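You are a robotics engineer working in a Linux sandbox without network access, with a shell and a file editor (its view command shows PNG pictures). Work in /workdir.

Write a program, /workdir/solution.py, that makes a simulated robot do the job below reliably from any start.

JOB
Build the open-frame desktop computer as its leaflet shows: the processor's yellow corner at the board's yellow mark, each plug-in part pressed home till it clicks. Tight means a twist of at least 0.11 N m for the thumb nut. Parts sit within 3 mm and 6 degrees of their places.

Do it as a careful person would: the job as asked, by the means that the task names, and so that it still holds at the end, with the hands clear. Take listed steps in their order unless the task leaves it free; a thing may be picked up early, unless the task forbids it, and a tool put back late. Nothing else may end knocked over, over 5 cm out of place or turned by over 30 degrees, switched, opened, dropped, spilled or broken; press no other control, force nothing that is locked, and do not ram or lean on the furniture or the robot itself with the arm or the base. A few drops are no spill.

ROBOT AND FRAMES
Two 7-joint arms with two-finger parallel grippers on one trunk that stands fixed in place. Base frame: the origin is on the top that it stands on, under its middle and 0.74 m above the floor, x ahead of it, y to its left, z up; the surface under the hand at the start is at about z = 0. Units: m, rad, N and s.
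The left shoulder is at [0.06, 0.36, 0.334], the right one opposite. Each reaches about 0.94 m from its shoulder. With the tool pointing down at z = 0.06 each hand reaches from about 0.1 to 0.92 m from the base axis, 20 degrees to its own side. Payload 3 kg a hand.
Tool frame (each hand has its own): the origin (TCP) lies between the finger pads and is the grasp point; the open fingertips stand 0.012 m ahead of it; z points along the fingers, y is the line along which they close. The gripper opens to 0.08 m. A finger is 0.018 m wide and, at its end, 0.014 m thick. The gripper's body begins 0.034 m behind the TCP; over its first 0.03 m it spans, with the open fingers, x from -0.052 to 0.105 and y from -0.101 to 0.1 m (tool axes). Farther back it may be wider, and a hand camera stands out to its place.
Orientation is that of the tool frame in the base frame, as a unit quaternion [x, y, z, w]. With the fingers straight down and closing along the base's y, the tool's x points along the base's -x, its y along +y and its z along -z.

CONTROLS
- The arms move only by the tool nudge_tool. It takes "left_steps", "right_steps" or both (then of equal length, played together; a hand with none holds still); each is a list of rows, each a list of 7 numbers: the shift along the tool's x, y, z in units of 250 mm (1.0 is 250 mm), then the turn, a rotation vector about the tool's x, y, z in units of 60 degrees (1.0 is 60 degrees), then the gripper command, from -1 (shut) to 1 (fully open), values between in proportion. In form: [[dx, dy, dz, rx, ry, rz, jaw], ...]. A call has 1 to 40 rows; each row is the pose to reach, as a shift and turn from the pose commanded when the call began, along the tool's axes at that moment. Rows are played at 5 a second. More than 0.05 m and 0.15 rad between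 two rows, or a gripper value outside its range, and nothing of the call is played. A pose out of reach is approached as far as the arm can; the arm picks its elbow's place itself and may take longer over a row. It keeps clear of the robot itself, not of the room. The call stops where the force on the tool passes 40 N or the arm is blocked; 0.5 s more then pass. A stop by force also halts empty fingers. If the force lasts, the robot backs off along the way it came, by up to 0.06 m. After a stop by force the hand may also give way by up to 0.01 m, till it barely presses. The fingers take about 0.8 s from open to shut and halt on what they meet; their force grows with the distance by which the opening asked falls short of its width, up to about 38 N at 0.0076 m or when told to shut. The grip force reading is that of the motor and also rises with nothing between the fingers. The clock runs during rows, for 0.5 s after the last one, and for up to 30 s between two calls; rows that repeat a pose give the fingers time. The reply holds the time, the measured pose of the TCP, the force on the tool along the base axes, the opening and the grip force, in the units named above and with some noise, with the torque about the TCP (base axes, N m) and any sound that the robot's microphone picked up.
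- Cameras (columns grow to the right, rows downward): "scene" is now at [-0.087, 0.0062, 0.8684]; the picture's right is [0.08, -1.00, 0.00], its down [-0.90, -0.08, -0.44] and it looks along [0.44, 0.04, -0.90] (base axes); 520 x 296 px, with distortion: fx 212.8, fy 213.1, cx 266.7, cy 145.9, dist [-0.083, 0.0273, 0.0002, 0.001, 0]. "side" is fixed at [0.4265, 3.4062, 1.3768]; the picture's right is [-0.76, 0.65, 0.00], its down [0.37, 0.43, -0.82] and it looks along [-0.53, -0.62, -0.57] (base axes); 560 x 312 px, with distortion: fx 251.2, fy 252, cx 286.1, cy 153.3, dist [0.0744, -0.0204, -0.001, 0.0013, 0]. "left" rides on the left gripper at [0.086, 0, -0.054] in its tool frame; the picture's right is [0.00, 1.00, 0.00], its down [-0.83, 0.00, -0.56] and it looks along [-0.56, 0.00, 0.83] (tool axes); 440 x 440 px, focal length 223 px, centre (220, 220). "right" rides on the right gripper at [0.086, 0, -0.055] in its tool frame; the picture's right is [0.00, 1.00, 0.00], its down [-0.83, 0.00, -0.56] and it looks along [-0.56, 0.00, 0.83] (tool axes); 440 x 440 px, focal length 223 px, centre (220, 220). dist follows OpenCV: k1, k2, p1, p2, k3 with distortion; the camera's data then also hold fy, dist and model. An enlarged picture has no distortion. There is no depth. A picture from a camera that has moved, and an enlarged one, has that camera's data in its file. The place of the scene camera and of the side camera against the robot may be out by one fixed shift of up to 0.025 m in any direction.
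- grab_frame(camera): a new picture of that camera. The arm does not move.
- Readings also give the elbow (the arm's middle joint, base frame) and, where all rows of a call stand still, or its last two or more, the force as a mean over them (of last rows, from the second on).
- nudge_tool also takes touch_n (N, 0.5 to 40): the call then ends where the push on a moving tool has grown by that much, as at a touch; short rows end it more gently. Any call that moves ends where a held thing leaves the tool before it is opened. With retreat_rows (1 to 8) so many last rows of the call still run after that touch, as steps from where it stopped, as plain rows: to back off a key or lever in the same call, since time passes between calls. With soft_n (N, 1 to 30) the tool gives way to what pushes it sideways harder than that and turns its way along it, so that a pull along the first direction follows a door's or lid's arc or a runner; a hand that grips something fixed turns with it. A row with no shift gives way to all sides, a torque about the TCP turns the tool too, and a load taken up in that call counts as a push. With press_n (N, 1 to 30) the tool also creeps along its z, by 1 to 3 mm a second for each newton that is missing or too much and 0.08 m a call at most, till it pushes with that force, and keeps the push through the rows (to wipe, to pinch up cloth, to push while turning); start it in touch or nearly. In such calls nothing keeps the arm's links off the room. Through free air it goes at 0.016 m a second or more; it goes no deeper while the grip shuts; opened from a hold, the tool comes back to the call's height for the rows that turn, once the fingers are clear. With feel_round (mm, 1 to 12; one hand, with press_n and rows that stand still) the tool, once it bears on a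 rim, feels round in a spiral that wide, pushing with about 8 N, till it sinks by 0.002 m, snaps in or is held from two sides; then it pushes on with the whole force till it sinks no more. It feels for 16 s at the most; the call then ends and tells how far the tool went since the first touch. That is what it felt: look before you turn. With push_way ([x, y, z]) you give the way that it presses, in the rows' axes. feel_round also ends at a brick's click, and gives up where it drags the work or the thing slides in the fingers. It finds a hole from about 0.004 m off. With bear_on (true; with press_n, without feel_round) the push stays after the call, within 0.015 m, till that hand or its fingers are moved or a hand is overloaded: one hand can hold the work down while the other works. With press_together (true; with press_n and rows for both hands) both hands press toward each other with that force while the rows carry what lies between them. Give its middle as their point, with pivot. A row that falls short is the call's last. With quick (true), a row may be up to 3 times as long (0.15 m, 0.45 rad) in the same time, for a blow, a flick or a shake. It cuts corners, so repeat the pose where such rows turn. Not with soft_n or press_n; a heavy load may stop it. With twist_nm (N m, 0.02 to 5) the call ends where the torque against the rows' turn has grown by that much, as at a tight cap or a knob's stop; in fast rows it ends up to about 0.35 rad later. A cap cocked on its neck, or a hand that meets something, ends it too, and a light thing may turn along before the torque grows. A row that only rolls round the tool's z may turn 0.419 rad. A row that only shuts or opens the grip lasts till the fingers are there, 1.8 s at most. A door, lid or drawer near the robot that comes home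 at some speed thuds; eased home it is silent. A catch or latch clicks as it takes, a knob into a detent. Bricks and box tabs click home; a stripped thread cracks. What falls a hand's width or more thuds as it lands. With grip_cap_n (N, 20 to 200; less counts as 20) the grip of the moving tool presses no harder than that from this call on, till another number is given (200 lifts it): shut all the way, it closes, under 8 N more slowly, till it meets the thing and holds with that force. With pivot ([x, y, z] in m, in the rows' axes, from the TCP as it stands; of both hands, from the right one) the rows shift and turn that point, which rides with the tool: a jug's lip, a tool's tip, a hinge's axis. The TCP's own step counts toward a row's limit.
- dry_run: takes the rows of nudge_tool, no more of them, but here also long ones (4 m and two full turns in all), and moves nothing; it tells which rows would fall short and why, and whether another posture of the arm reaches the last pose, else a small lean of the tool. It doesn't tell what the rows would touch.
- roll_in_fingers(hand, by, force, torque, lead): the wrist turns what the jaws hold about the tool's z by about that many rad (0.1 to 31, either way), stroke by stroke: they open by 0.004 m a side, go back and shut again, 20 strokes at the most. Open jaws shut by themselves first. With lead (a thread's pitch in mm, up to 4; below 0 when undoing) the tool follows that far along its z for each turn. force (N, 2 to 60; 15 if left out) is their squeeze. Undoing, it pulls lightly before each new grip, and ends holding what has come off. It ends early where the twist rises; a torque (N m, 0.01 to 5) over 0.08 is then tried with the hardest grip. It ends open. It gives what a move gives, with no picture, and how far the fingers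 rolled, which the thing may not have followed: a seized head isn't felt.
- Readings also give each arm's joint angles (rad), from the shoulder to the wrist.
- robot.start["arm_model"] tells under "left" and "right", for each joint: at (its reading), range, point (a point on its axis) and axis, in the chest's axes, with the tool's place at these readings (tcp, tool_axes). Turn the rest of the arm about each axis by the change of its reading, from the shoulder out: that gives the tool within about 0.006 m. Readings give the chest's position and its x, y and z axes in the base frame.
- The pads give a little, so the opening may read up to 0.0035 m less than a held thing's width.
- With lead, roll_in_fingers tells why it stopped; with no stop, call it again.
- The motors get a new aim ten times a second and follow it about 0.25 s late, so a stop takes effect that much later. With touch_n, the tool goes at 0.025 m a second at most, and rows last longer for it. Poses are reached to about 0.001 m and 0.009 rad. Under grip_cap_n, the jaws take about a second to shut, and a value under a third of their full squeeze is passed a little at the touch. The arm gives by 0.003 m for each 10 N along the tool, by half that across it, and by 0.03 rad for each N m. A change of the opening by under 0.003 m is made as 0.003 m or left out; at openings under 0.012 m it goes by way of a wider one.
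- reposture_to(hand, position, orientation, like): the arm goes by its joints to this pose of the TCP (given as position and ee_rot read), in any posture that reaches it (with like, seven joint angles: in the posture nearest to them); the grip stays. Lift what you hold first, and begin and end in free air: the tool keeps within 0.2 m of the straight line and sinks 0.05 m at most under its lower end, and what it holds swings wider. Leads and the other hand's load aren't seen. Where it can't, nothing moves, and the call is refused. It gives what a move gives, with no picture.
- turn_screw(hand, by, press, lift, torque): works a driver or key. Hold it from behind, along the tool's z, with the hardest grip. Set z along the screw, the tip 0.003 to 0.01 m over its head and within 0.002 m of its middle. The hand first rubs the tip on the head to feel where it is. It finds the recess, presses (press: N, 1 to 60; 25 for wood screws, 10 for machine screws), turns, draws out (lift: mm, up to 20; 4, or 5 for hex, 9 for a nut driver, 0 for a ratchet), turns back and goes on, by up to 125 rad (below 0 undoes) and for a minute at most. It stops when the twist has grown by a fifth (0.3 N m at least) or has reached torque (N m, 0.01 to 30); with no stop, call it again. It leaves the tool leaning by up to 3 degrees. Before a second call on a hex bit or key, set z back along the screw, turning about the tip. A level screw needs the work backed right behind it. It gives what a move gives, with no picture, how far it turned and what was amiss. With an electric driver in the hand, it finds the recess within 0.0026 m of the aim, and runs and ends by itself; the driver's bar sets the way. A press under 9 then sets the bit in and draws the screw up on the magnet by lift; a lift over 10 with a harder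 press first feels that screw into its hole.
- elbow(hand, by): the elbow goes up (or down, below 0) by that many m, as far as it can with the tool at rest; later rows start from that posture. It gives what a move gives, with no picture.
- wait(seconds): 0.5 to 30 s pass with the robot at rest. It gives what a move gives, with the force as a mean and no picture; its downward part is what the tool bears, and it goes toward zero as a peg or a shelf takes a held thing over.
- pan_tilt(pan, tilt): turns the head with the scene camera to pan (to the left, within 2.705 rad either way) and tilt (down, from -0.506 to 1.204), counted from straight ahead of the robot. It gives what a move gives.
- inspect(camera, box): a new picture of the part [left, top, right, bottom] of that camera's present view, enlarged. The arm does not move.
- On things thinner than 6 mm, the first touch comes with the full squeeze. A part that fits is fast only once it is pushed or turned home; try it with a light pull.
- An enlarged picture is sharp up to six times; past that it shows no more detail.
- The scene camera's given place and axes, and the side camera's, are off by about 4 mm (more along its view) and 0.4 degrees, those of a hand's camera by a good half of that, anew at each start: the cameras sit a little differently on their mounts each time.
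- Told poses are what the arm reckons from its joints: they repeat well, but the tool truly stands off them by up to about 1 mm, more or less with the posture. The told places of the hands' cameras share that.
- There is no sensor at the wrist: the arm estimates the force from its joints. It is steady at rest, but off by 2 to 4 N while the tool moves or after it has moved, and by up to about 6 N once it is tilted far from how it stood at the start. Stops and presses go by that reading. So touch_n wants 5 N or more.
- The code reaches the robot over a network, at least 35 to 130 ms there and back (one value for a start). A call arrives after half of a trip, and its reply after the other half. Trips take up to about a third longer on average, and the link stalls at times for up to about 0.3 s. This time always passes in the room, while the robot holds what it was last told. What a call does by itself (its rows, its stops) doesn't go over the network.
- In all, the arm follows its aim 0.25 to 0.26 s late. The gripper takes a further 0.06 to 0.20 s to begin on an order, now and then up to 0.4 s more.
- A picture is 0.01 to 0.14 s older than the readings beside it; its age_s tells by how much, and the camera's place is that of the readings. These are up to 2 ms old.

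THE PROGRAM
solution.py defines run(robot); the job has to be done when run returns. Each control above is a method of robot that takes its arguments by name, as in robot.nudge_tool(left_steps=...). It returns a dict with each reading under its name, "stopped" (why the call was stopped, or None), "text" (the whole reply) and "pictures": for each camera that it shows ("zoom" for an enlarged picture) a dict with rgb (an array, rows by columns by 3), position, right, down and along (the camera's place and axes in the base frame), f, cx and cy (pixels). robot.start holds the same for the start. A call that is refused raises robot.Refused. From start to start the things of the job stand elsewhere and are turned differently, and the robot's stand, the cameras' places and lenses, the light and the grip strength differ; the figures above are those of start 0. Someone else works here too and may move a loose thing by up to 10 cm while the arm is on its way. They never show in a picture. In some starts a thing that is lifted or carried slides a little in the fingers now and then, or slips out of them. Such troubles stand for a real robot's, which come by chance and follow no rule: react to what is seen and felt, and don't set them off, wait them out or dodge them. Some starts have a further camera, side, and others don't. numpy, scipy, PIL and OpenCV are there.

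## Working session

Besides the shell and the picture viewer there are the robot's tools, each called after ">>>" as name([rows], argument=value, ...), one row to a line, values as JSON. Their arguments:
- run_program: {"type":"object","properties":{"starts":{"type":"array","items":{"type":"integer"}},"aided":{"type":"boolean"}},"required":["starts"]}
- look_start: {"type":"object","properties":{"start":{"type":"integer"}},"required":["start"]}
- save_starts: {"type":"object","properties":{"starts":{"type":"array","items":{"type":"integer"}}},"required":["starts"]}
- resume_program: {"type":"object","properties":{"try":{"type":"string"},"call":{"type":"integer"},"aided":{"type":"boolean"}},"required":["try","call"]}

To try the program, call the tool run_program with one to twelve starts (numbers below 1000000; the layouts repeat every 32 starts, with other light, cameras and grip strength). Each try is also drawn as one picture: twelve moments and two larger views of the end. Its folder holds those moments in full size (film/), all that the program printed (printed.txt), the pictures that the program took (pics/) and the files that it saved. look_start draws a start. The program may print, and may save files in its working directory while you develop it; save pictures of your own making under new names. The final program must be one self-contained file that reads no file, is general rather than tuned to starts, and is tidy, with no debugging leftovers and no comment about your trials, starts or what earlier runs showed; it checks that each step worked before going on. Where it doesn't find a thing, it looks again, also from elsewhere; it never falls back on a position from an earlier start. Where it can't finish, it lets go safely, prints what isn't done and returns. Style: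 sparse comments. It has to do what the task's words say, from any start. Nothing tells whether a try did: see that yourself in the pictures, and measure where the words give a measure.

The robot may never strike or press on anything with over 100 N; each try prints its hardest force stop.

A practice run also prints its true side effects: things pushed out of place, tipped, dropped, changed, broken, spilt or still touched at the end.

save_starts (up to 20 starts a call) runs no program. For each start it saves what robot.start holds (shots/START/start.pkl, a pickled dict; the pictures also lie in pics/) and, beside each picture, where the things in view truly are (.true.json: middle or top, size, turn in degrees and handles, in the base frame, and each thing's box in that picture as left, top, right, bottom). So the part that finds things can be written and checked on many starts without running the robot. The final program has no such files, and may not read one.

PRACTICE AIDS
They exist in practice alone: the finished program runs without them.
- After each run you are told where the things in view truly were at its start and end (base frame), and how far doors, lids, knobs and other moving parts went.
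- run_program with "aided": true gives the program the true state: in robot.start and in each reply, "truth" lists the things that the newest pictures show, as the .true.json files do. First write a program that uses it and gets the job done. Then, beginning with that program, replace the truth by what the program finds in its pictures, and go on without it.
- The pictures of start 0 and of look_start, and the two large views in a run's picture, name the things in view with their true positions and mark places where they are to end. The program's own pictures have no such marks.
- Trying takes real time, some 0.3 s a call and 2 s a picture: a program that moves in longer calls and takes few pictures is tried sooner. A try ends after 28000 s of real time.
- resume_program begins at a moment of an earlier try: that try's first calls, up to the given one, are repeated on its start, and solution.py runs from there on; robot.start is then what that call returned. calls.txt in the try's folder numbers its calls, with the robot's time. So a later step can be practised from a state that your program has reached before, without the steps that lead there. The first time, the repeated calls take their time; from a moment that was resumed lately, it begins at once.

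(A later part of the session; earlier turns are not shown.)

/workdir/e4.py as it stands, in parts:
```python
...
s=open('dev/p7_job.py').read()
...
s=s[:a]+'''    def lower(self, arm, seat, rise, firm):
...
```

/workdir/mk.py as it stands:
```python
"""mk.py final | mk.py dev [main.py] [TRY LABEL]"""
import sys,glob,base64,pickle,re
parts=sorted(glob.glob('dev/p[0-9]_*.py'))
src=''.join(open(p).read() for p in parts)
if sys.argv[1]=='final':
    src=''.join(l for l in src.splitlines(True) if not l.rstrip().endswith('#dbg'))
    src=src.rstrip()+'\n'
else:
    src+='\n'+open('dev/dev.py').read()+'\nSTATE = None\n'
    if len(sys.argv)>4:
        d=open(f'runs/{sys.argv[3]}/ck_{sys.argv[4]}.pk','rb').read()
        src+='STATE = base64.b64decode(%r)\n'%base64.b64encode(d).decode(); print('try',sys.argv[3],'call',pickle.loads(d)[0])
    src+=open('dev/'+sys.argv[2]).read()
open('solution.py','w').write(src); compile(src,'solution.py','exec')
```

```bash
cd /workdir; cat dev/p6_grip.py | grep -v '#dbg'; python3 unused.py
```

```text
# ---------------------------------------------------------------- choosing a grip

DOWN = np.array([0, 0, -1.0])
NUT_OPENING = 19.5
PAD_FACE = np.array([(x, 0, z) for x in np.arange(-8.5, 9) for z in np.arange(-9.875, 12, 0.25)])


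class Seat:
    """Where a part belongs on its `base`. It meets the base `mouth` above there; it may be let go `stands` above."""

    def __init__(self, part, base, place, mouth, stands=0.0):
        self.part, self.base, self.local, self.mouth, self.stands = part, base, pose(*place), mouth, stands
        self.clicks = part not in (SPACER, BOARD, NUT, PROCESSOR, PAD)

    @property
    def T(self):
        return self.base.T @ self.local


class Grip:
    """The tool's pose in the part's frame; the fingertips reach `depth` past the face that they come from.
    A `rough` grip serves only to lay the part down elsewhere, tipped by `tip` about the line of closing."""

    def __init__(self, T, width, depth=0.0, cost=0.0, rough=False, tip=0.0):
        self.T, self.width, self.depth, self.cost, self.rough, self.tip = T, width, depth, cost, rough, tip


@functools.lru_cache(None)
def grips(part, way, tilts=(0,)):
    """Grips that come along `way`, one of the part's axes; the best come first."""
    way, found = np.array(way), []
    down = np.abs(way).argmax()
    for across, sign, whole in itertools.product({0, 1, 2} - {down}, (1, -1), (False, True)):
        body = part.body.copy()
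        if whole:
            body[across] = part.shape.points[:, across].min(), part.shape.points[:, across].max()
        size, middle = body[:, 1] - body[:, 0], body.mean(1)
        repeated = down == 2 and (part.turns != 1 and sign < 0 or part.turns in (0, 4) and across == 0)
        repeated |= whole and (way[2] < 0 or np.abs(body - part.body).max() < 2)
        if size[across] > 68 or repeated or (part is BUTTON and across == 2):
            continue
        T = np.eye(4)
        T[:3, 1], T[:3, 2] = sign * np.eye(3)[across], way
        T[:3, 0] = np.cross(T[:3, 1], T[:3, 2])
        length = size[3 - down - across]
        least = 14 if part is CARD and way[2] < 0 else 0  # held by its rounded edge alone, the card may roll
        depths = {min(d, size[down] - 0.3) for d in (3.3, 4.5, 5.5, 6.5, 8, 11, 14, 18, 22) if d >= least}
        offsets = np.linspace(-1, 1, 11) * max(length / 2 - 9, length / 2 + 4 if length < 45 else 0)
        pads = [grid((8, 0, 9), 1) + (0, side * (size[across] / 2 - 0.8), 3) for side in (-1, 1)]
        for depth, offset, tilt in itertools.product(depths, offsets if part.turns else [0], tilts):
            G = T.copy()
            G[:3, 3] = middle + way * (depth - size[down] / 2) + offset * T[:3, 0]
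            G = G @ pose(ry=tilt) @ pose(z=-12)
            overlap, under = min(1, (length / 2 + 9 - abs(offset)) / min(18, length)), apply(G, PAD_FACE)
            area = ((under > body[:, 0]) & (under < body[:, 1])).all(1).mean() * 18 * 22
            cost = (16 * min(18, length) / (area + 1) + 2 * (1 - overlap) + abs(offset) / 20 + abs(tilt) / 12
                    + size[across] / 100)
            if (cost < 16 and clearance(finger_shape(round(size[across]) + 2), G, [(part.shape, pose())]) > 0
                    and (not whole or all(part.shape.distance(apply(G, pad)).min() < 0 for pad in pads))):
                found.append(Grip(G, size[across], depth, cost + whole))
    return sorted(found, key=lambda grip: grip.cost)


def equals(part, T):
    """The poses that leave the part looking as it does at T."""
    return [T @ pose(rz=turn) for turn in np.arange(0, 360, 360 / (part.turns or 36))]


def room_for(tool, opening, things):
    """How far the hand keeps off the things, the bench and the zone that the robot guards round its arms' feet."""
    hand = hand_shape(round(2 * opening) / 2)
    palm = apply(tool, hand.samples[hand.samples[:, 2] < -33, :3])[:, :2] - SHOULDERS[int(tool[1, 3] < 0)]
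    room = min(norm(palm, axis=1).min() - 103, 0.8 + apply(tool, hand.points)[:, 2].min())
    return room if room < 0 else min(room, clearance(hand, tool, things))


def hidden(tool, things):
    """Does anything stand between the hand's camera and its fingertips?"""
    eye = (tool @ MOUNT)[:3, 3]
    sight = apply(tool, (0, 0, 8)) - eye
    return any(shape.cast(apply(inv(T), eye), unit(sight)[None] @ T[:3, :3])[0][0] < norm(sight) - 3
               for shape, T in things)


def tightness(room):
    return np.inf if room < 0.3 else 1.5 / (room + 0.3)


def awkward(tool):
    return 0.1 * (1 + tool[0, 0])


def loosened(width):
    return max(12.0, width + 4)


def screwing(tool, seat):
    return hand_down(*seat.T[:2, 3], seat.T[2, 3] + 16.5, yaw_of(tool) + 180)


def nut_hold(aside, lean):
    """Leans the hand about its fingertips and sets the pads' middle aside from the nut's."""
    return pose(aside, 0, 12, ry=lean) @ pose(z=-12)


class Plan:
    """`arm` takes the thing with `grip`; with a `second` grip it then hands it to the other arm."""

    def __init__(self, cost=np.inf, arm=None, grip=None, opening=None, tool=None, second=None):
        self.cost, self.arm, self.grip, self.opening, self.tool, self.second = cost, arm, grip, opening, tool, second


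class Planner:
    """Weighs grips on one thing; `slack` is how much tighter than planned a seat may turn out."""

    def __init__(self, bench, thing, slack=0.0, without=()):
        self.bench, self.thing, self.slack = bench, thing, slack
        self.efforts, self.rooms, self.known_seconds = {}, {}, {}
        self.things = bench.standing(thing, *without) + bench.walls()[:2]

    def effort(self, arm, T):
        key = arm, tuple(np.round(T[:3, 3] / 30)), tuple(np.round(T[:3, :3].ravel() * 3))
        if key not in self.efforts:
            space = Space(arm.chain, self.bench.room, [], ())
            self.efforts[key] = 0.4 * arm.posture(T, space, False, abs(T[2, 2]) < 0.8)[0]
        return self.efforts[key] + self.refusals(arm, T)

    def refusals(self, arm, T):
        return sum(2 * near(S, T, 15, 181) + 7 * near(S, T, 6, 20) for other, S in self.bench.refused if other is arm)

    def taking(self, tool, grip):
        """The cost of taking the thing with the tool there, and how far to open for it."""
        options = []
        for extra in 16, 10, 6:
            opening = max(12, min(80, grip.width + extra))
            room = room_for(tool, opening, self.things)
            options.append((tightness(room) + 4 / extra, opening))
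            if room > 3:
                break
        cost, opening = min(options)
        return cost + (np.isfinite(cost) and hidden(tool, self.things)), opening

    def setting(self, tool, grip, seat):
        """The cost of setting the thing down with the tool there, and how far above its seat to let go."""
        if seat.part is NUT:
            upright = screwing(tool, seat)
            room = room_for(shifted(tool, z=4), 20, self.things)
            cost = tightness(room + self.slack) + 4 * hidden(upright, self.things)
            return cost + (np.isfinite(cost) and 60 / (np.ptp(self.arc(upright)) + 1)), 0.0
        options = [(np.inf, 0.0)]
        for rise in np.unique(np.linspace(0, seat.stands, 3)):
            above = shifted(tool, z=rise)
            room = min(room_for(above, opening, self.things) for opening in (grip.width, loosened(grip.width)))
            cost = tightness(room if room > 0.3 else min(0.3, room + self.slack))
            options.append((cost + (0.7 + rise / 3 if rise else 0), rise))
            if room > 2:
                break
        return min(options)

    def arc(self, tool, hold=(0, 0)):
        """How far the hand can roll either way round a nut."""
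        def free(angle):
            key = round(yaw_of(tool @ pose(rz=angle)) / 2), hold
            if key not in self.rooms:
                self.rooms[key] = room_for(tool @ pose(rz=angle) @ nut_hold(*hold), NUT_OPENING, self.things)
            return self.rooms[key] > 0.5
        return np.array([way * len(list(itertools.takewhile(free, way * np.arange(1, 25)))) for way in (-2, 2)])

    def endings(self, grip, seat):
        return [(*self.setting(T @ grip.T, grip, seat), T @ grip.T) for T in equals(seat.part, seat.T)]

    def easiest(self, arm, options):
        """Of (cost, extra, tool) options, the best once the arm's effort is counted."""
        best = np.inf, None, None
        for cost, extra, tool in sorted(options, key=lambda option: option[0] + awkward(option[2])):
            if cost + awkward(tool) >= best[0]:
                break
            best = min(best, (cost + awkward(tool) + self.effort(arm, tool), extra, tool), key=lambda option: option[0])
        return best

    def easiest_arm(self, options):
        return min(((self.easiest(arm, options), arm) for arm in self.bench.arms), key=lambda pair: pair[0][0])

    def direct(self, seat):
        """One hand takes the thing from above and sets it in."""
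        part, best = self.thing.part, Plan()
        for grip in grips(part, tuple(DOWN), (0, -15, 15)) if self.thing.T[2, 2] > 0.7 else ():
            if grip.cost + 0.7 >= best.cost:
                break
            ends = self.endings(grip, seat)
            if grip.cost + min(end[0] for end in ends) + 0.4 >= best.cost:
                continue
            starts = [(*self.taking(T @ grip.T, grip), T @ grip.T) for T in equals(part, self.thing.T)]
            for arm in self.bench.arms:
                start, end = self.easiest(arm, starts), self.easiest(arm, ends)
                if grip.cost + start[0] + end[0] < best.cost:
                    best = Plan(grip.cost + start[0] + end[0], arm, grip, *start[1:])
        return best

    def seconds(self, seat, arm):
        """The best few grips with which that arm can set the thing in, each with its cost."""
        if arm not in self.known_seconds:
            found = []
            for grip in grips(seat.part, tuple(DOWN)):
                if found and grip.cost > found[0][0] + 1.2:
                    break
                cost = grip.cost + self.easiest(arm, self.endings(grip, seat))[0]
                found = sorted(found + [(cost, grip)], key=lambda pair: pair[0])
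            self.known_seconds[arm] = [(cost, grip) for cost, grip in found[:30] if np.isfinite(cost)]
        return self.known_seconds[arm]

    def least(self, seat, *arms):
        """What it costs to set the thing in with the best of these arms, wherever it is taken from."""
        return min([cost for arm in arms for cost, _ in self.seconds(seat, arm)], default=np.inf)

    def relayed(self, seat):
        """One hand takes the thing as it lies and hands it to the other."""
        part, best = self.thing.part, Plan()
        for arm in self.bench.arms:
            seconds = self.seconds(seat, arm.other)
            for T in equals(part, self.thing.T) if seconds else ():
                way = np.round(DOWN @ T[:3, :3] * 0.62)
                if DOWN @ T[:3, :3] @ way < (0.8 if part.turns else 0.99):
                    continue
                for grip in grips(part, tuple(way), (0, -15, 15, -30, 30)):
                    if grip.cost + seconds[0][0] + 0.8 >= best.cost:
                        break
                    cost, opening = self.taking(T @ grip.T, grip)
                    cost += grip.cost
                    for more, second in seconds:
                        if cost + more >= best.cost:
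                            break
                        total = cost + more + tightness(between(grip, second))
                        if total < best.cost and total + self.effort(arm, T @ grip.T) < best.cost:
                            best = Plan(total + self.effort(arm, T @ grip.T), arm, grip, opening, T @ grip.T, second)
        return best

    def pinch(self, v):
        """Judges a pinch of yaw, lean, roll and shift from the thing's middle: (cost, (grip, opening), tool)."""
        thing = self.thing
        tool = hand_down(*thing.middle, *v[:2]) @ pose(rx=v[2]) @ pose(v[3], 0, v[5])
        P = apply(inv(tool) @ thing.T, thing.part.shape.samples[:, :3])
        P = P[(np.abs(P[:, 0]) < 9) & (P[:, 2] < 12)]
        if len(P) < 4 or P[:, 2].min() < -26 or not 3 < np.ptp(P[:, 1]) < 72:
            return np.inf, None, None
        width, middle = np.ptp(P[:, 1]), (P[:, 1].max() + P[:, 1].min()) / 2
        ends = [P[side * (P[:, 1] - middle) > width / 2 - 0.5] for side in (-1, 1)]
        hold = min(np.minimum(9 - np.abs(end[:, 0]), 12 - end[:, 2]).max() for end in ends)
        aside = np.sign(v[4]) * np.clip(abs(v[4]) - 25, 0, 38 - width / 2)
        tool, opening = tool @ pose(y=middle + aside), np.clip(width + 2 * abs(aside) + 9, 12, 80)
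        skew = 1 - np.abs(tool[:3, 1] @ thing.T[:3, :3]).max() if thing.part.turns else 0
        cost = 8 / (hold + 0.01) + 20 * skew + (np.abs(v[1:4]) / (40, 15, 40)).sum() + (abs(middle) + abs(aside)) / 6
        if cost < 25:
            wrist = np.array([apply(tool, (0, 0, -back)) for back in (130, 190, 250, 310)])
            free = np.min([ball_distance(wrist, STAND) - 20] + [box_distance(wrist, *b) for b in self.bench.room]) - 55
            room = min(room_for(tool, jaw, self.things) for jaw in np.linspace(opening, width, 2 + int(abs(aside) / 6)))
            own = clearance(finger_shape(round(width) + 3), tool @ pose(y=-aside), [(thing.part.shape, thing.T)])
            room = min(room, own) if own < 0.3 else room
            cost += min(tightness(room), 30 - room) + max(0, 10 - free) / 5
        else:
            cost += 60
        return cost, (Grip(inv(thing.T) @ tool, width, 18 - P[:, 2].min(), rough=True), opening), tool

    def rough(self):
        """Any pinch by which the thing can be carried to a roomier place."""
        rng, reach = np.random.default_rng(len(self.bench.refused)), self.thing.part.radius
        low, high = np.array([(-180, -35, -25, -reach - 6, -60, -reach / 2 - 12), (180, 60, 25, reach + 6, 60, 6)])
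        seeds = rng.uniform(low, high, (2500, 6))
        seeds[:, 1:3] *= rng.random((2500, 2)) < (0.7, 0.3)
        options = []
        for v in sorted(seeds, key=lambda v: self.pinch(v)[0])[:24]:
            best = self.pinch(v)
            for spread in 0.97 ** np.arange(70):
                step = rng.normal(size=6) * spread * (12, 12, 8, 5, 15, 3) * (rng.random(6) < 0.5)
                trial = self.pinch(v + step)
                v, best = (v + step, trial) if trial[0] < best[0] else (v, best)
            options += [best] * int(best[0] < 30)
        return self.plan_of(options)

    def righting(self):
        """A leaning pinch on a round part that lies on its side; leaning the other way, the hand stands it up."""
        thing, options, width = self.thing, [], np.ptp(self.thing.part.body[0])
        for turn, (lean, then), high in itertools.product((0, 180), ((46, -29), (38, -29), (-29, 46)), (2, 3, 4)):
            corner = thing.middle + (width / 2 - high) * DOWN
            tool = hand_down(*corner, yaw_of(thing.T[:, [2]]) + turn, lean) @ pose(8 * np.sign(lean), 0, -11.5)
            grip = Grip(inv(thing.T) @ tool, width, 12, rough=True, tip=then - lean)
            cost, opening = self.taking(tool, grip)
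            options.append((cost + high / 2 + (lean != 46), (grip, opening), tool))
        return self.plan_of(options)

    def plan_of(self, options):
        (cost, extra, tool), arm = self.easiest_arm(options)
        return Plan() if tool is None else Plan(cost, arm, *extra, tool)

    def pushers(self, lane, far):
        """Poses, as (cost, None, tool), from which shut fingers can push the thing that far along the lane's x."""
        points = apply(inv(lane) @ self.thing.T, self.thing.part.shape.samples[:, :3])
        for aside, turn, lean in itertools.product(range(-24, 25, 6), range(0, 360, 90), (0, -20, 20)):
            ahead = points[np.abs(points[:, 1] - aside) < 7]
            rear = ahead[ahead[:, 0] < ahead[:, 0].min(initial=999) + 4]
            for deep in (9, 6, 3.5) if len(rear) else ():
                tip = apply(lane, (rear[:, 0].min() - 24, aside, rear[:, 2].max() - deep + abs(lean) / 7))
                tool = hand_down(*tip, yaw_of(lane) + turn, lean) @ pose(z=-12)
                room = min(room_for(shifted(tool, *d * lane[:3, 0]), 0, self.things) for d in range(0, far + 11, 10))
                if room > 0.3:
                    yield tightness(room) + 9 / deep + abs(aside) / 12 + abs(lean) / 20, None, tool

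    def shove(self):
        """The push that slides the thing to where it is easiest to pinch: the arm, its first pose and its shift."""
        thing, shape, options = self.thing, self.thing.part.shape, []
        raised = shifted(thing.T, z=3)
        least = min(0.0, clearance(shape, raised, self.things)) - 0.5
        for turn in range(0, 360, 45):
            lane = pose(*thing.middle[:2], rz=yaw_of(thing.T[:, [shape.half.argmax()]]) + turn)
            free = [clearance(shape, shifted(raised, *d * lane[:3, 0]), self.things) > least for d in range(10, 61, 10)]
            far = 10 * (free + [False]).index(False)
            pushers = list(self.pushers(lane, far)) if far >= 20 else []
            (cost, _, tool), arm = self.easiest_arm(pushers)
            if tool is not None:
                after = Planner(self.bench, Thing(thing.part, shifted(thing.T, *far * lane[:3, 0])), without=[thing])
                options.append((cost + min(after.rough().cost, 30 - far / 10), arm, tool, (far + 10) * lane[:3, 0]))
        return min(options, key=lambda option: option[0], default=(0, None, None, None))[1:]


def between(first, second):
    """The room between two hands that hold one part."""
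    least, giver, taker = 6.0, first.width, second.width
    for a, b in (giver - 2, taker), (giver, taker + 10), (loosened(giver) + 2, taker):
        least = min(least, clearance(hand_shape(round(a)), first.T, [(hand_shape(round(b)), second.T)]))
        if least < 0.3:
            break
    return least


unused global run
unused local .box inward
unused local .prism z0
unused local .prism z1
unused local .lathe x
unused local .lathe y
unused local .lathe n
unused local .rounded y0
unused local .rounded y1
unused local .Shape.__init__ i
unused local .Shape.__init__ sharp
unused local .Shape.__init__ share
unused local .Outline.slopes P
unused local .search free
unused local .search frame
unused local .search reach
unused local .TopView.__init__ dx
unused local .TopView.__init__ dy
unused local .TopView.__init__ steps
unused local .level_under point
unused local .level_under down
unused local .skin cell
unused local .pin_down spin
unused local .Chain.__init__ fore
unused local .Chain.postures heading
unused local .hand_shape opening
unused local .hand_shape outline
unused local .pad_shift opening
unused local .Arm.rows self
unused local .Arm.move step
unused local .Bench.all part
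unused local .Bench.standing but
unused local .Bench.laden loose
unused local .Bench.use self
unused local .Bench.overview close
unused local .Bench.missing self
unused local .Bench.look_round height
unused local .grips least
unused local .equals T
unused local .Planner.arc free
unused local .Planner.endings self
unused local .Planner.endings grip
unused local .Planner.least self
unused local .Planner.least seat
unused local .Planner.shove least
unused local .Stroke.__init__ tool
unused local .Job.come_near self
unused local .Job.depth self
unused local .Job.make_room needed
unused local .Job.attach self
unused local .Job.meetings self
unused local .Job.lay self
unused local .Job.tool_at self
unused local .Job.height self
unused local .Job.ease self
unused local .Job.press top
```

```bash
cd /workdir; python3 mk.py final; cp solution.py bak/final_c20a.py; wc solution.py
```

```text
  2787  18187 144307 solution.py
```

>>> run_program(starts=[16,17,18,19,20,21,22,23])

```text
start 16: the program ran to its end; ended at 2541 s after 1556 calls; force stops 0; side effects: none; picture: runs/055_start16/film.png
truly, at the start (base frame, m): open computer frame middle [0.337, -0.081, 0.019], turned -85.0 degrees; main board middle [0.333, 0.156, 0.036], turned -86.0 degrees; processor middle [0.534, 0.206, 0.002], turned -162.0 degrees; thumb nut middle [0.486, 0.148, 0.005], turned -22.0 degrees; memory module middle [0.322, -0.258, 0.026], turned -77.0 degrees; memory module middle [0.331, -0.295, 0.026], turned -77.0 degrees; graphics card middle [0.241, -0.465, 0.018], turned -144.0 degrees; wireless card middle [0.399, -0.418, 0.025], turned -77.0 degrees; boot stick middle [0.352, -0.429, 0.03], turned -77.0 degrees; power module middle [0.366, -0.333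, 0.029], turned -77.0 degrees; power button module middle [0.508, -0.192, 0.008], turned -126.0 degrees; drive module middle [0.52, -0.353, 0.007], turned -92.0 degrees; heat sink middle [0.53, -0.067, 0.02], turned -93.0 degrees; cooling fan middle [0.583, -0.399, 0.007], turned 75.0 degrees; computer leaflet middle [0.683, -0.06, 0.133], turned -90.0 degrees; processor block middle [0.531, 0.02, 0.007], turned -90.0 degrees
truly, at the end (base frame, m): open computer frame middle [0.336, -0.08, 0.019], turned -85.0 degrees; main board middle [0.335, -0.081, 0.042], turned -85.0 degrees; processor middle [0.347, -0.069, 0.034], turned -85.0 degrees; thumb nut middle [0.267, -0.162, 0.034], turned -56.0 degrees; thumb nut middle [0.405, 0.003, 0.034], turned 141.0 degrees; thumb nut middle [0.418, -0.149, 0.034], turned 80.0 degrees; memory module middle [0.342, -0.116, 0.048], turned -85.0 degrees; memory module middle [0.344, -0.137, 0.048], turned -85.0 degrees; graphics card middle [0.258, -0.093, 0.067], turned -85.0 degrees; wireless card middle [0.403, -0.038, 0.047], turned -85.0 degrees; boot stick middle [0.408, -0.078, 0.053], turned -85.0 degrees; power module middle [0.346, -0.157, 0.052], turned -85.0 degrees; power button module middle [0.296, -0.161, 0.043], turned -86.0 degrees; drive module middle [0.287, -0.071, 0.038], turned -85.0 degrees; heat sink middle [0.346, -0.07, 0.056], turned -85.0 degrees; cooling fan middle [0.346, -0.07, 0.077], turned 95.0 degrees
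The spacer slipped out of the fingers; looking for it.
The computer is built.

start 17: the program ran to its end; ended at 3233 s after 2042 calls; force stops 1, the hardest at 40 N; side effects: none; picture: runs/055_start17/film.png
truly, at the start (base frame, m): open computer frame middle [0.356, 0.04, 0.019], turned -90.0 degrees; main board middle [0.331, 0.31, 0.036], turned -81.0 degrees; brass spacer middle [0.456, 0.186, 0.007], turned -70.0 degrees; processor middle [0.53, 0.247, 0.002], turned -15.0 degrees; thumb nut middle [0.491, 0.363, 0.005], turned 21.0 degrees; thumb nut middle [0.478, 0.277, 0.005], turned -58.0 degrees; memory module middle [0.317, -0.132, 0.026], turned -88.0 degrees; memory module middle [0.318, -0.17, 0.026], turned -88.0 degrees; graphics card middle [0.181, -0.161, 0.044], turned 12.0 degrees; boot stick middle [0.313, -0.305, 0.03], turned -88.0 degrees; power module middle [0.345, -0.214, 0.029], turned -88.0 degrees; power button module middle [0.318, -0.108, 0.016], turned 84.0 degrees; drive module middle [0.456, -0.433, 0.007], turned 12.0 degrees; heat sink middle [0.532, -0.015, 0.02], turned -80.0 degrees; cooling fan middle [0.491, -0.199, 0.007], turned -106.0 degrees; processor block middle [0.531, 0.12, 0.007], turned -90.0 degrees
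truly, at the end (base frame, m): open computer frame middle [0.356, 0.042, 0.019], turned -91.0 degrees; main board middle [0.356, 0.043, 0.042], turned -91.0 degrees; brass spacer middle [0.435, 0.117, 0.019], turned -70.0 degrees; processor middle [0.368, 0.053, 0.034], turned -91.0 degrees; thumb nut middle [0.279, -0.032, 0.034], turned 4.0 degrees; thumb nut middle [0.431, -0.035, 0.034], turned -79.0 degrees; thumb nut middle [0.434, 0.117, 0.034], turned 77.0 degrees; memory module middle [0.359, 0.007, 0.048], turned -91.0 degrees; memory module middle [0.358, -0.014, 0.048], turned -91.0 degrees; graphics card middle [0.277, 0.04, 0.067], turned -92.0 degrees; wireless card middle [0.429, 0.077, 0.047], turned -91.0 degrees; boot stick middle [0.429, 0.037, 0.053], turned -91.0 degrees; power module middle [0.358, -0.035, 0.052], turned -91.0 degrees; power button module middle [0.308, -0.032, 0.044], turned -92.0 degrees; drive module middle [0.309, 0.058, 0.038], turned 89.0 degrees; heat sink middle [0.368, 0.053, 0.056], turned -91.0 degrees
The spacer slipped out of the fingers; looking for it.
The spacer slipped out of the fingers; looking for it.
The memory module slipped out of the fingers; looking for it.
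The power module slipped out of the fingers; looking for it.
The computer is built.

start 18: the program ran to its end; ended at 2749 s after 1636 calls; force stops 1, the hardest at 40 N; side effects: none; picture: runs/055_start18/film.png
truly, at the start (base frame, m): open computer frame middle [0.213, 0.089, 0.019], turned -9.0 degrees; main board middle [0.32, 0.356, 0.036], turned -85.0 degrees; brass spacer middle [0.448, 0.352, 0.007], turned -158.0 degrees; brass spacer middle [0.519, 0.451, 0.007], turned -147.0 degrees; brass spacer middle [0.52, 0.358, 0.007], turned -23.0 degrees; processor middle [0.477, 0.3, 0.002], turned -14.0 degrees; thumb nut middle [0.493, 0.417, 0.005], turned 89.0 degrees; thumb nut middle [0.43, 0.165, 0.005], turned -78.0 degrees; memory module middle [0.298, -0.139, 0.026], turned -98.0 degrees; memory module middle [0.293, -0.177, 0.026], turned -98.0 degrees; graphics card middle [0.078, -0.187, 0.014], turned -39.0 degrees; boot stick middle [0.265, -0.309, 0.03], turned -98.0 degrees; power module middle [0.312, -0.225, 0.029], turned -98.0 degrees; power button module middle [0.266, -0.215, 0.016], turned 6.0 degrees; drive module middle [0.531, -0.141, 0.007], turned -118.0 degrees; heat sink middle [0.426, 0.078, 0.02], turned -97.0 degrees
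truly, at the end (base frame, m): open computer frame middle [0.211, 0.089, 0.019], turned -9.0 degrees; main board middle [0.211, 0.089, 0.042], turned -9.0 degrees; brass spacer middle [0.148, 0.176, 0.019], turned -157.0 degrees; brass spacer middle [0.297, 0.153, 0.019], turned -148.0 degrees; brass spacer middle [0.275, 0.003, 0.019], turned -81.0 degrees; processor middle [0.203, 0.102, 0.034], turned -9.0 degrees; thumb nut middle [0.297, 0.153, 0.034], turned 54.0 degrees; thumb nut middle [0.275, 0.003, 0.034], turned 159.0 degrees; thumb nut middle [0.124, 0.026, 0.034], turned -173.0 degrees; memory module middle [0.247, 0.087, 0.048], turned -9.0 degrees; memory module middle [0.268, 0.084, 0.048], turned -9.0 degrees; graphics card middle [0.204, 0.01, 0.067], turned -9.0 degrees; boot stick middle [0.226, 0.16, 0.053], turned 172.0 degrees; power module middle [0.287, 0.081, 0.051], turned -9.0 degrees; power button module middle [0.279, 0.032, 0.044], turned -8.0 degrees; drive module middle [0.19, 0.044, 0.038], turned 171.0 degrees
The computer is built.

start 19: the program ran to its end; ended at 2829 s after 1752 calls; force stops 0; side effects: none; picture: runs/055_start19/film.png
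truly, at the start (base frame, m): open computer frame middle [0.356, -0.06, 0.019], turned -90.0 degrees; main board middle [0.336, 0.175, 0.036], turned -88.0 degrees; brass spacer middle [0.472, 0.163, 0.007], turned 57.0 degrees; brass spacer middle [0.429, 0.353, 0.007], turned -98.0 degrees; processor middle [0.498, 0.156, 0.002], turned -22.0 degrees; thumb nut middle [0.569, 0.341, 0.005], turned 33.0 degrees; thumb nut middle [0.564, 0.196, 0.005], turned 76.0 degrees; memory module middle [0.417, -0.262, 0.026], turned -97.0 degrees; memory module middle [0.412, -0.3, 0.026], turned -97.0 degrees; graphics card middle [0.24, -0.254, 0.015], turned -122.0 degrees; boot stick middle [0.386, -0.433, 0.03], turned -97.0 degrees; power module middle [0.432, -0.348, 0.029], turned -97.0 degrees; power button module middle [0.533, -0.291, 0.008], turned -92.0 degrees; drive module middle [0.583, -0.362, 0.007], turned -174.0 degrees; heat sink middle [0.541, -0.065, 0.02], turned -90.0 degrees; cooling fan middle [0.517, -0.162, 0.007], turned 74.0 degrees
truly, at the end (base frame, m): open computer frame middle [0.355, -0.058, 0.019], turned -90.0 degrees; main board middle [0.356, -0.059, 0.042], turned -90.0 degrees; brass spacer middle [0.432, 0.018, 0.019], turned 45.0 degrees; brass spacer middle [0.279, -0.134, 0.019], turned -127.0 degrees; processor middle [0.368, -0.049, 0.034], turned -90.0 degrees; thumb nut middle [0.28, -0.134, 0.034], turned 38.0 degrees; thumb nut middle [0.432, -0.134, 0.034], turned -79.0 degrees; thumb nut middle [0.431, 0.018, 0.034], turned -132.0 degrees; memory module middle [0.36, -0.095, 0.048], turned -90.0 degrees; memory module middle [0.36, -0.116, 0.048], turned -90.0 degrees; graphics card middle [0.278, -0.064, 0.067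], turned -90.0 degrees; wireless card middle [0.428, -0.023, 0.047], turned -90.0 degrees; boot stick middle [0.429, -0.063, 0.053], turned -90.0 degrees; power module middle [0.36, -0.136, 0.052], turned 90.0 degrees; power button module middle [0.309, -0.134, 0.044], turned 90.0 degrees; drive module middle [0.309, -0.045, 0.038], turned 90.0 degrees
The power module slipped out of the fingers; looking for it.
The computer is built.

start 20: the program ran to its end; ended at 2613 s after 1625 calls; force stops 1, the hardest at 40 N; side effects: none; picture: runs/055_start20/film.png
truly, at the start (base frame, m): open computer frame middle [0.336, -0.155, 0.019], turned -86.0 degrees; main board middle [0.34, 0.072, 0.036], turned -86.0 degrees; brass spacer middle [0.467, 0.198, 0.007], turned 18.0 degrees; processor middle [0.475, 0.105, 0.002], turned 97.0 degrees; thumb nut middle [0.59, 0.093, 0.005], turned -87.0 degrees; thumb nut middle [0.492, -0.021, 0.005], turned -167.0 degrees; memory module middle [0.282, -0.324, 0.026], turned -85.0 degrees; memory module middle [0.286, -0.362, 0.026], turned -85.0 degrees; wireless card middle [0.336, -0.493, 0.025], turned -85.0 degrees; boot stick middle [0.288, -0.497, 0.03], turned -85.0 degrees; power module middle [0.315, -0.404, 0.029], turned -85.0 degrees; power button module middle [0.404, -0.582, 0.008], turned -124.0 degrees; drive module middle [0.625, -0.41, 0.007], turned -175.0 degrees; heat sink middle [0.533, -0.177, 0.02], turned -62.0 degrees; cooling fan middle [0.494, -0.462, 0.007], turned -74.0 degrees; computer leaflet middle [0.683, -0.16, 0.133], turned -90.0 degrees
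truly, at the end (base frame, m): open computer frame middle [0.335, -0.153, 0.019], turned -87.0 degrees; main board middle [0.335, -0.154, 0.042], turned -87.0 degrees; brass spacer middle [0.264, -0.234, 0.019], turned 12.0 degrees; processor middle [0.347, -0.143, 0.034], turned -87.0 degrees; thumb nut middle [0.264, -0.234, 0.034], turned -103.0 degrees; thumb nut middle [0.415, -0.225, 0.034], turned -44.0 degrees; thumb nut middle [0.406, -0.073, 0.034], turned -32.0 degrees; memory module middle [0.341, -0.19, 0.048], turned -87.0 degrees; memory module middle [0.342, -0.211, 0.048], turned -87.0 degrees; graphics card middle [0.257, -0.164, 0.067], turned -87.0 degrees; wireless card middle [0.405, -0.114, 0.047], turned -87.0 degrees; boot stick middle [0.409, -0.154, 0.053], turned -86.0 degrees; power module middle [0.343, -0.231, 0.053], turned 94.0 degrees; power button module middle [0.293, -0.233, 0.043], turned -87.0 degrees; drive module middle [0.287, -0.143, 0.038], turned 93.0 degrees; heat sink middle [0.346, -0.143, 0.056], turned -87.0 degrees
The computer is built.

start 21: the program ran to its end; ended at 2964 s after 1772 calls; force stops 1, the hardest at 40 N; side effects: none; picture: runs/055_start21/film.png
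truly, at the start (base frame, m): open computer frame middle [0.372, -0.173, 0.019], turned -88.0 degrees; main board middle [0.239, 0.082, 0.036], turned -71.0 degrees; brass spacer middle [0.579, 0.081, 0.007], turned -177.0 degrees; brass spacer middle [0.518, 0.108, 0.007], turned 69.0 degrees; processor middle [0.427, 0.041, 0.002], turned 15.0 degrees; thumb nut middle [0.483, 0.034, 0.005], turned -177.0 degrees; thumb nut middle [0.502, 0.173, 0.005], turned -134.0 degrees; memory module middle [0.409, -0.356, 0.026], turned -92.0 degrees; memory module middle [0.408, -0.394, 0.026], turned -92.0 degrees; wireless card middle [0.442, -0.53, 0.025], turned -92.0 degrees; boot stick middle [0.394, -0.528, 0.03], turned -92.0 degrees; power module middle [0.432, -0.44, 0.029], turned -92.0 degrees; power button module middle [0.158, -0.299, 0.008], turned 15.0 degrees; drive module middle [0.547, -0.379, 0.007], turned -61.0 degrees; heat sink middle [0.541, -0.165, 0.02], turned -90.0 degrees; cooling fan middle [0.538, -0.259, 0.007], turned -73.0 degrees
truly, at the end (base frame, m): open computer frame middle [0.369, -0.17, 0.019], turned -88.0 degrees; main board middle [0.369, -0.171, 0.042], turned -88.0 degrees; brass spacer middle [0.295, -0.249, 0.019], turned -105.0 degrees; brass spacer middle [0.442, -0.091, 0.019], turned 71.0 degrees; processor middle [0.38, -0.161, 0.034], turned -88.0 degrees; thumb nut middle [0.442, -0.091, 0.034], turned -53.0 degrees; thumb nut middle [0.447, -0.243, 0.034], turned 82.0 degrees; thumb nut middle [0.296, -0.249, 0.034], turned -144.0 degrees; memory module middle [0.375, -0.228, 0.048], turned -88.0 degrees; memory module middle [0.374, -0.207, 0.048], turned -88.0 degrees; graphics card middle [0.29, -0.179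, 0.067], turned -88.0 degrees; wireless card middle [0.439, -0.132, 0.047], turned -88.0 degrees; boot stick middle [0.442, -0.172, 0.053], turned -87.0 degrees; power module middle [0.376, -0.248, 0.052], turned -87.0 degrees; power button module middle [0.326, -0.249, 0.043], turned -88.0 degrees; drive module middle [0.321, -0.159, 0.038], turned 92.0 degrees
The computer is built.

start 22: the program ran to its end; ended at 2507 s after 1559 calls; force stops 0; side effects: none; picture: runs/055_start22/film.png
truly, at the start (base frame, m): open computer frame middle [0.312, -0.024, 0.019], turned -94.0 degrees; main board middle [0.289, 0.263, 0.036], turned -88.0 degrees; brass spacer middle [0.5, 0.213, 0.007], turned -94.0 degrees; brass spacer middle [0.469, 0.189, 0.007], turned -170.0 degrees; processor middle [0.419, 0.181, 0.002], turned 15.0 degrees; thumb nut middle [0.485, 0.141, 0.005], turned -83.0 degrees; memory module middle [0.346, -0.192, 0.026], turned -90.0 degrees; memory module middle [0.346, -0.23, 0.026], turned -90.0 degrees; graphics card middle [0.202, -0.476, 0.01], turned 55.0 degrees; wireless card middle [0.384, -0.365, 0.025], turned -90.0 degrees; boot stick middle [0.336, -0.365, 0.03], turned -90.0 degrees; power module middle [0.371, -0.275, 0.029], turned -90.0 degrees; power button module middle [0.346, -0.464, 0.008], turned 101.0 degrees; drive module middle [0.133, -0.185, 0.007], turned 93.0 degrees; heat sink middle [0.488, -0.096, 0.02], turned -94.0 degrees; cooling fan middle [0.491, -0.357, 0.007], turned -145.0 degrees
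truly, at the end (base frame, m): open computer frame middle [0.311, -0.022, 0.019], turned -94.0 degrees; main board middle [0.311, -0.022, 0.042], turned -95.0 degrees; brass spacer middle [0.23, -0.092, 0.019], turned -69.0 degrees; brass spacer middle [0.393, 0.048, 0.019], turned 175.0 degrees; processor middle [0.324, -0.013, 0.034], turned -95.0 degrees; thumb nut middle [0.381, -0.103, 0.034], turned 164.0 degrees; thumb nut middle [0.229, -0.091, 0.034], turned 18.0 degrees; thumb nut middle [0.393, 0.048, 0.034], turned 41.0 degrees; memory module middle [0.312, -0.058, 0.048], turned -95.0 degrees; memory module middle [0.31, -0.079, 0.048], turned -95.0 degrees; graphics card middle [0.232, -0.021, 0.067], turned -95.0 degrees; wireless card middle [0.386, 0.008, 0.047], turned -95.0 degrees; boot stick middle [0.384, -0.032, 0.053], turned -95.0 degrees; power module middle [0.309, -0.099, 0.052], turned -95.0 degrees; power button module middle [0.259, -0.094, 0.043], turned 85.0 degrees; drive module middle [0.265, -0.004, 0.038], turned 85.0 degrees
The computer is built.

start 23: the program ran to its end; ended at 2458 s after 1527 calls; force stops 1, the hardest at 40 N; side effects: none; picture: runs/055_start23/film.png
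truly, at the start (base frame, m): open computer frame middle [0.257, -0.159, 0.019], turned -179.0 degrees; main board middle [0.334, 0.054, 0.036], turned -88.0 degrees; brass spacer middle [0.472, 0.095, 0.007], turned 9.0 degrees; brass spacer middle [0.431, -0.079, 0.007], turned -134.0 degrees; processor middle [0.521, 0.04, 0.002], turned -1.0 degrees; thumb nut middle [0.428, 0.098, 0.005], turned -14.0 degrees; memory module middle [0.334, -0.344, 0.026], turned -86.0 degrees; memory module middle [0.336, -0.382, 0.026], turned -86.0 degrees; wireless card middle [0.382, -0.514, 0.025], turned -86.0 degrees; boot stick middle [0.334, -0.517, 0.03], turned -86.0 degrees; power module middle [0.364, -0.425, 0.029], turned -86.0 degrees; power button module middle [0.62, -0.415, 0.008], turned 97.0 degrees; drive module middle [0.489, -0.365, 0.007], turned -55.0 degrees; heat sink middle [0.455, -0.238, 0.02], turned 17.0 degrees; cooling fan middle [0.533, -0.487, 0.007], turned 84.0 degrees; computer leaflet middle [0.681, -0.152, 0.133], turned -90.0 degrees
truly, at the end (base frame, m): open computer frame middle [0.259, -0.158, 0.019], turned -180.0 degrees; main board middle [0.258, -0.159, 0.042], turned -180.0 degrees; brass spacer middle [0.335, -0.234, 0.019], turned 9.0 degrees; brass spacer middle [0.336, -0.082, 0.019], turned -134.0 degrees; processor middle [0.268, -0.17, 0.034], turned -180.0 degrees; thumb nut middle [0.335, -0.082, 0.034], turned -63.0 degrees; thumb nut middle [0.183, -0.234, 0.034], turned 26.0 degrees; thumb nut middle [0.335, -0.234, 0.034], turned 29.0 degrees; thumb nut middle [0.183, -0.082, 0.034], turned 72.0 degrees; memory module middle [0.222, -0.163, 0.048], turned -180.0 degrees; memory module middle [0.201,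 -0.163, 0.048], turned -180.0 degrees; graphics card middle [0.253, -0.08, 0.067], turned -180.0 degrees; wireless card middle [0.294, -0.23, 0.047], turned -180.0 degrees; boot stick middle [0.254, -0.232, 0.053], turned 0.0 degrees; power module middle [0.181, -0.163, 0.052], turned 0.0 degrees; power button module middle [0.182, -0.113, 0.044], turned -180.0 degrees
The computer is built.
```

View /workdir/runs/055_start17/film.png

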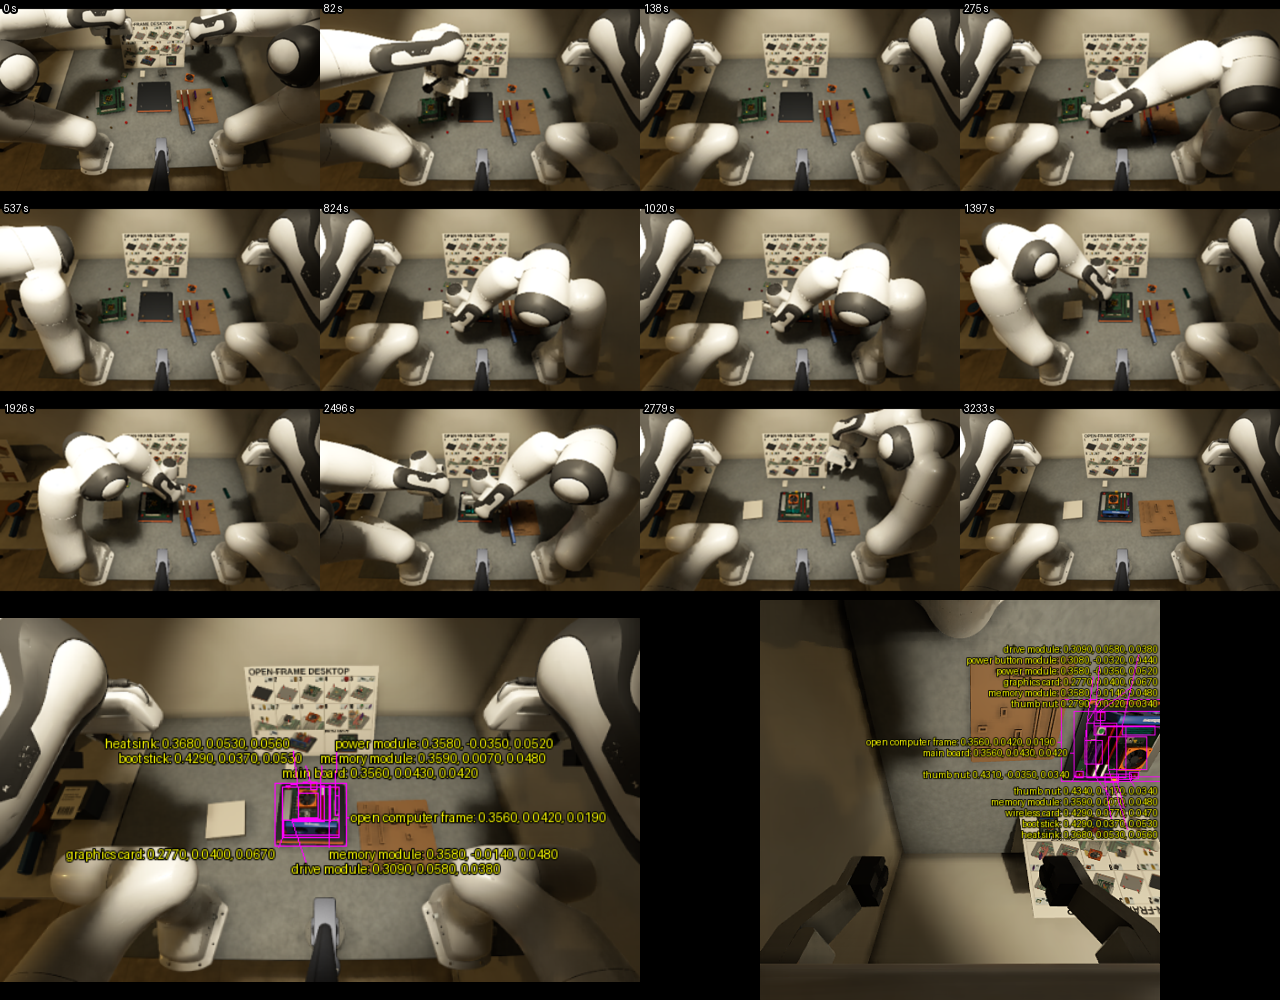

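```bash
cd /workdir; ls runs/055_start17 runs/055_start17/film; python3 -c "
from PIL import Image; import glob
for f in sorted(glob.glob('runs/055_start17/film/*'))+['runs/055_start17/film.png']: print(f, Image.open(f).size if f.endswith('png') else '')"; head -c 1200 runs/055_start17/calls.txt; cat runs/055_start17/printed.txt
```

```text
runs/055_start17:
calls.txt
film
film.png
pics
printed.txt
solution.py

runs/055_start17/film:
00_0s.png
01_82s.png
02_138s.png
03_275s.png
04_537s.png
05_824s.png
06_1020s.png
07_1397s.png
08_1926s.png
09_2496s.png
10_2779s.png
11_3233s.png
runs/055_start17/film/00_0s.png (640, 400)
runs/055_start17/film/01_82s.png (640, 400)
runs/055_start17/film/02_138s.png (640, 400)
runs/055_start17/film/03_275s.png (640, 400)
runs/055_start17/film/04_537s.png (640, 400)
runs/055_start17/film/05_824s.png (640, 400)
runs/055_start17/film/06_1020s.png (640, 400)
runs/055_start17/film/07_1397s.png (640, 400)
runs/055_start17/film/08_1926s.png (640, 400)
runs/055_start17/film/09_2496s.png (640, 400)
runs/055_start17/film/10_2779s.png (640, 400)
runs/055_start17/film/11_3233s.png (640, 400)
runs/055_start17/film.png (1280, 1000)
1 1.0 s nudge_tool
2 3.4 s reposture_to
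3 4.5 s wait
4 4.6 s inspect
5 5.9 s reposture_to
6 7.0 s wait
7 7.1 s inspect
8 8.3 s nudge_tool
9 10.9 s reposture_to
10 12.0 s wait
11 12.1 s inspect
12 13.3 s reposture_to
13 14.4 s wait
14 14.4 s inspect
15 15.8 s pan_tilt
16 15.9 s inspect
17 16.0 s inspect
18 19.6 s reposture_to
19 21.6 s reposture_to
20 22.6 s wait
21 22.7 s inspect
22 24.2 s reposture_to
23 25.3 s wait
24 25.4 s inspect
25 27.4 s reposture_to
26 28.4 s wait
27 28.5 s inspect
28 29.9 s reposture_to
29 30.9 s wait
30 31.0 s inspect
31 32.9 s reposture_to
32 34.0 s wait
33 34.0 s inspect
34 35.2 s reposture_to
35 36.3 s wait
36 36.4 s inspect
37 38.3 s reposture_to
38 39.3 s wait
39 39.4 s inspect
40 40.9 s reposture_to
41 42.8 s reposture_to
42 44.8 s reposture_to
43 45.9 s wait
44 46.0 s inspect
45 47.9 s reposture_to
46 48.9 s wait
47 49.0 s inspect
48 50.4 s reposture_to
49 51.5 s wait
50 51.5 s inspect
51 53.4 s reposture_to
52 54.5 s wait
53 54.6 s inspect
54 71.3 s reposture_to
55 73.1 s reposture_to
56 75.7 s reposture_to
57 76.7 s wait
58 76.8 s inspect
59 78.9 s reposture_to
60 80.0 s wait
61 80.0 s inspect
62 81.3 s reposture_to
63 82.4 s wait
64 82.5 s inspeThe spacer slipped out of the fingers; looking for it.
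The spacer slipped out of the fingers; looking for it.
The memory module slipped out of the fingers; looking for it.
The power module slipped out of the fingers; looking for it.
The computer is built.
```

```bash
cd /workdir; cat > endview.py <<'E'
import sys,glob
from PIL import Image, ImageDraw
run=sys.argv[1]; dirs=sorted(glob.glob(f'runs/{run}_start*'))
M=Image.new('RGB',(4*400,((len(dirs)+3)//4)*(250+400)))
for k,d in enumerate(dirs):
    x,y=400*(k%4),650*(k//4)
    f=sorted(glob.glob(d+'/film/*.png'))[-1]
    M.paste(Image.open(f).crop((160,110,480,310)).resize((400,250),Image.LANCZOS),(x,y))
    ps=sorted(glob.glob(d+'/pics/*_zoom.png'),key=lambda s:int(s.split('/')[-1].split('_')[0]))
    M.paste(Image.open(ps[-int(sys.argv[2])]).resize((400,400)),(x,y+250))
    ImageDraw.Draw(M).text((x+4,y+4),d.split('/')[-1],fill='yellow')
M.save('/tmp/end.png')
E
python3 endview.py 055 1
```

```text
(no output)
```

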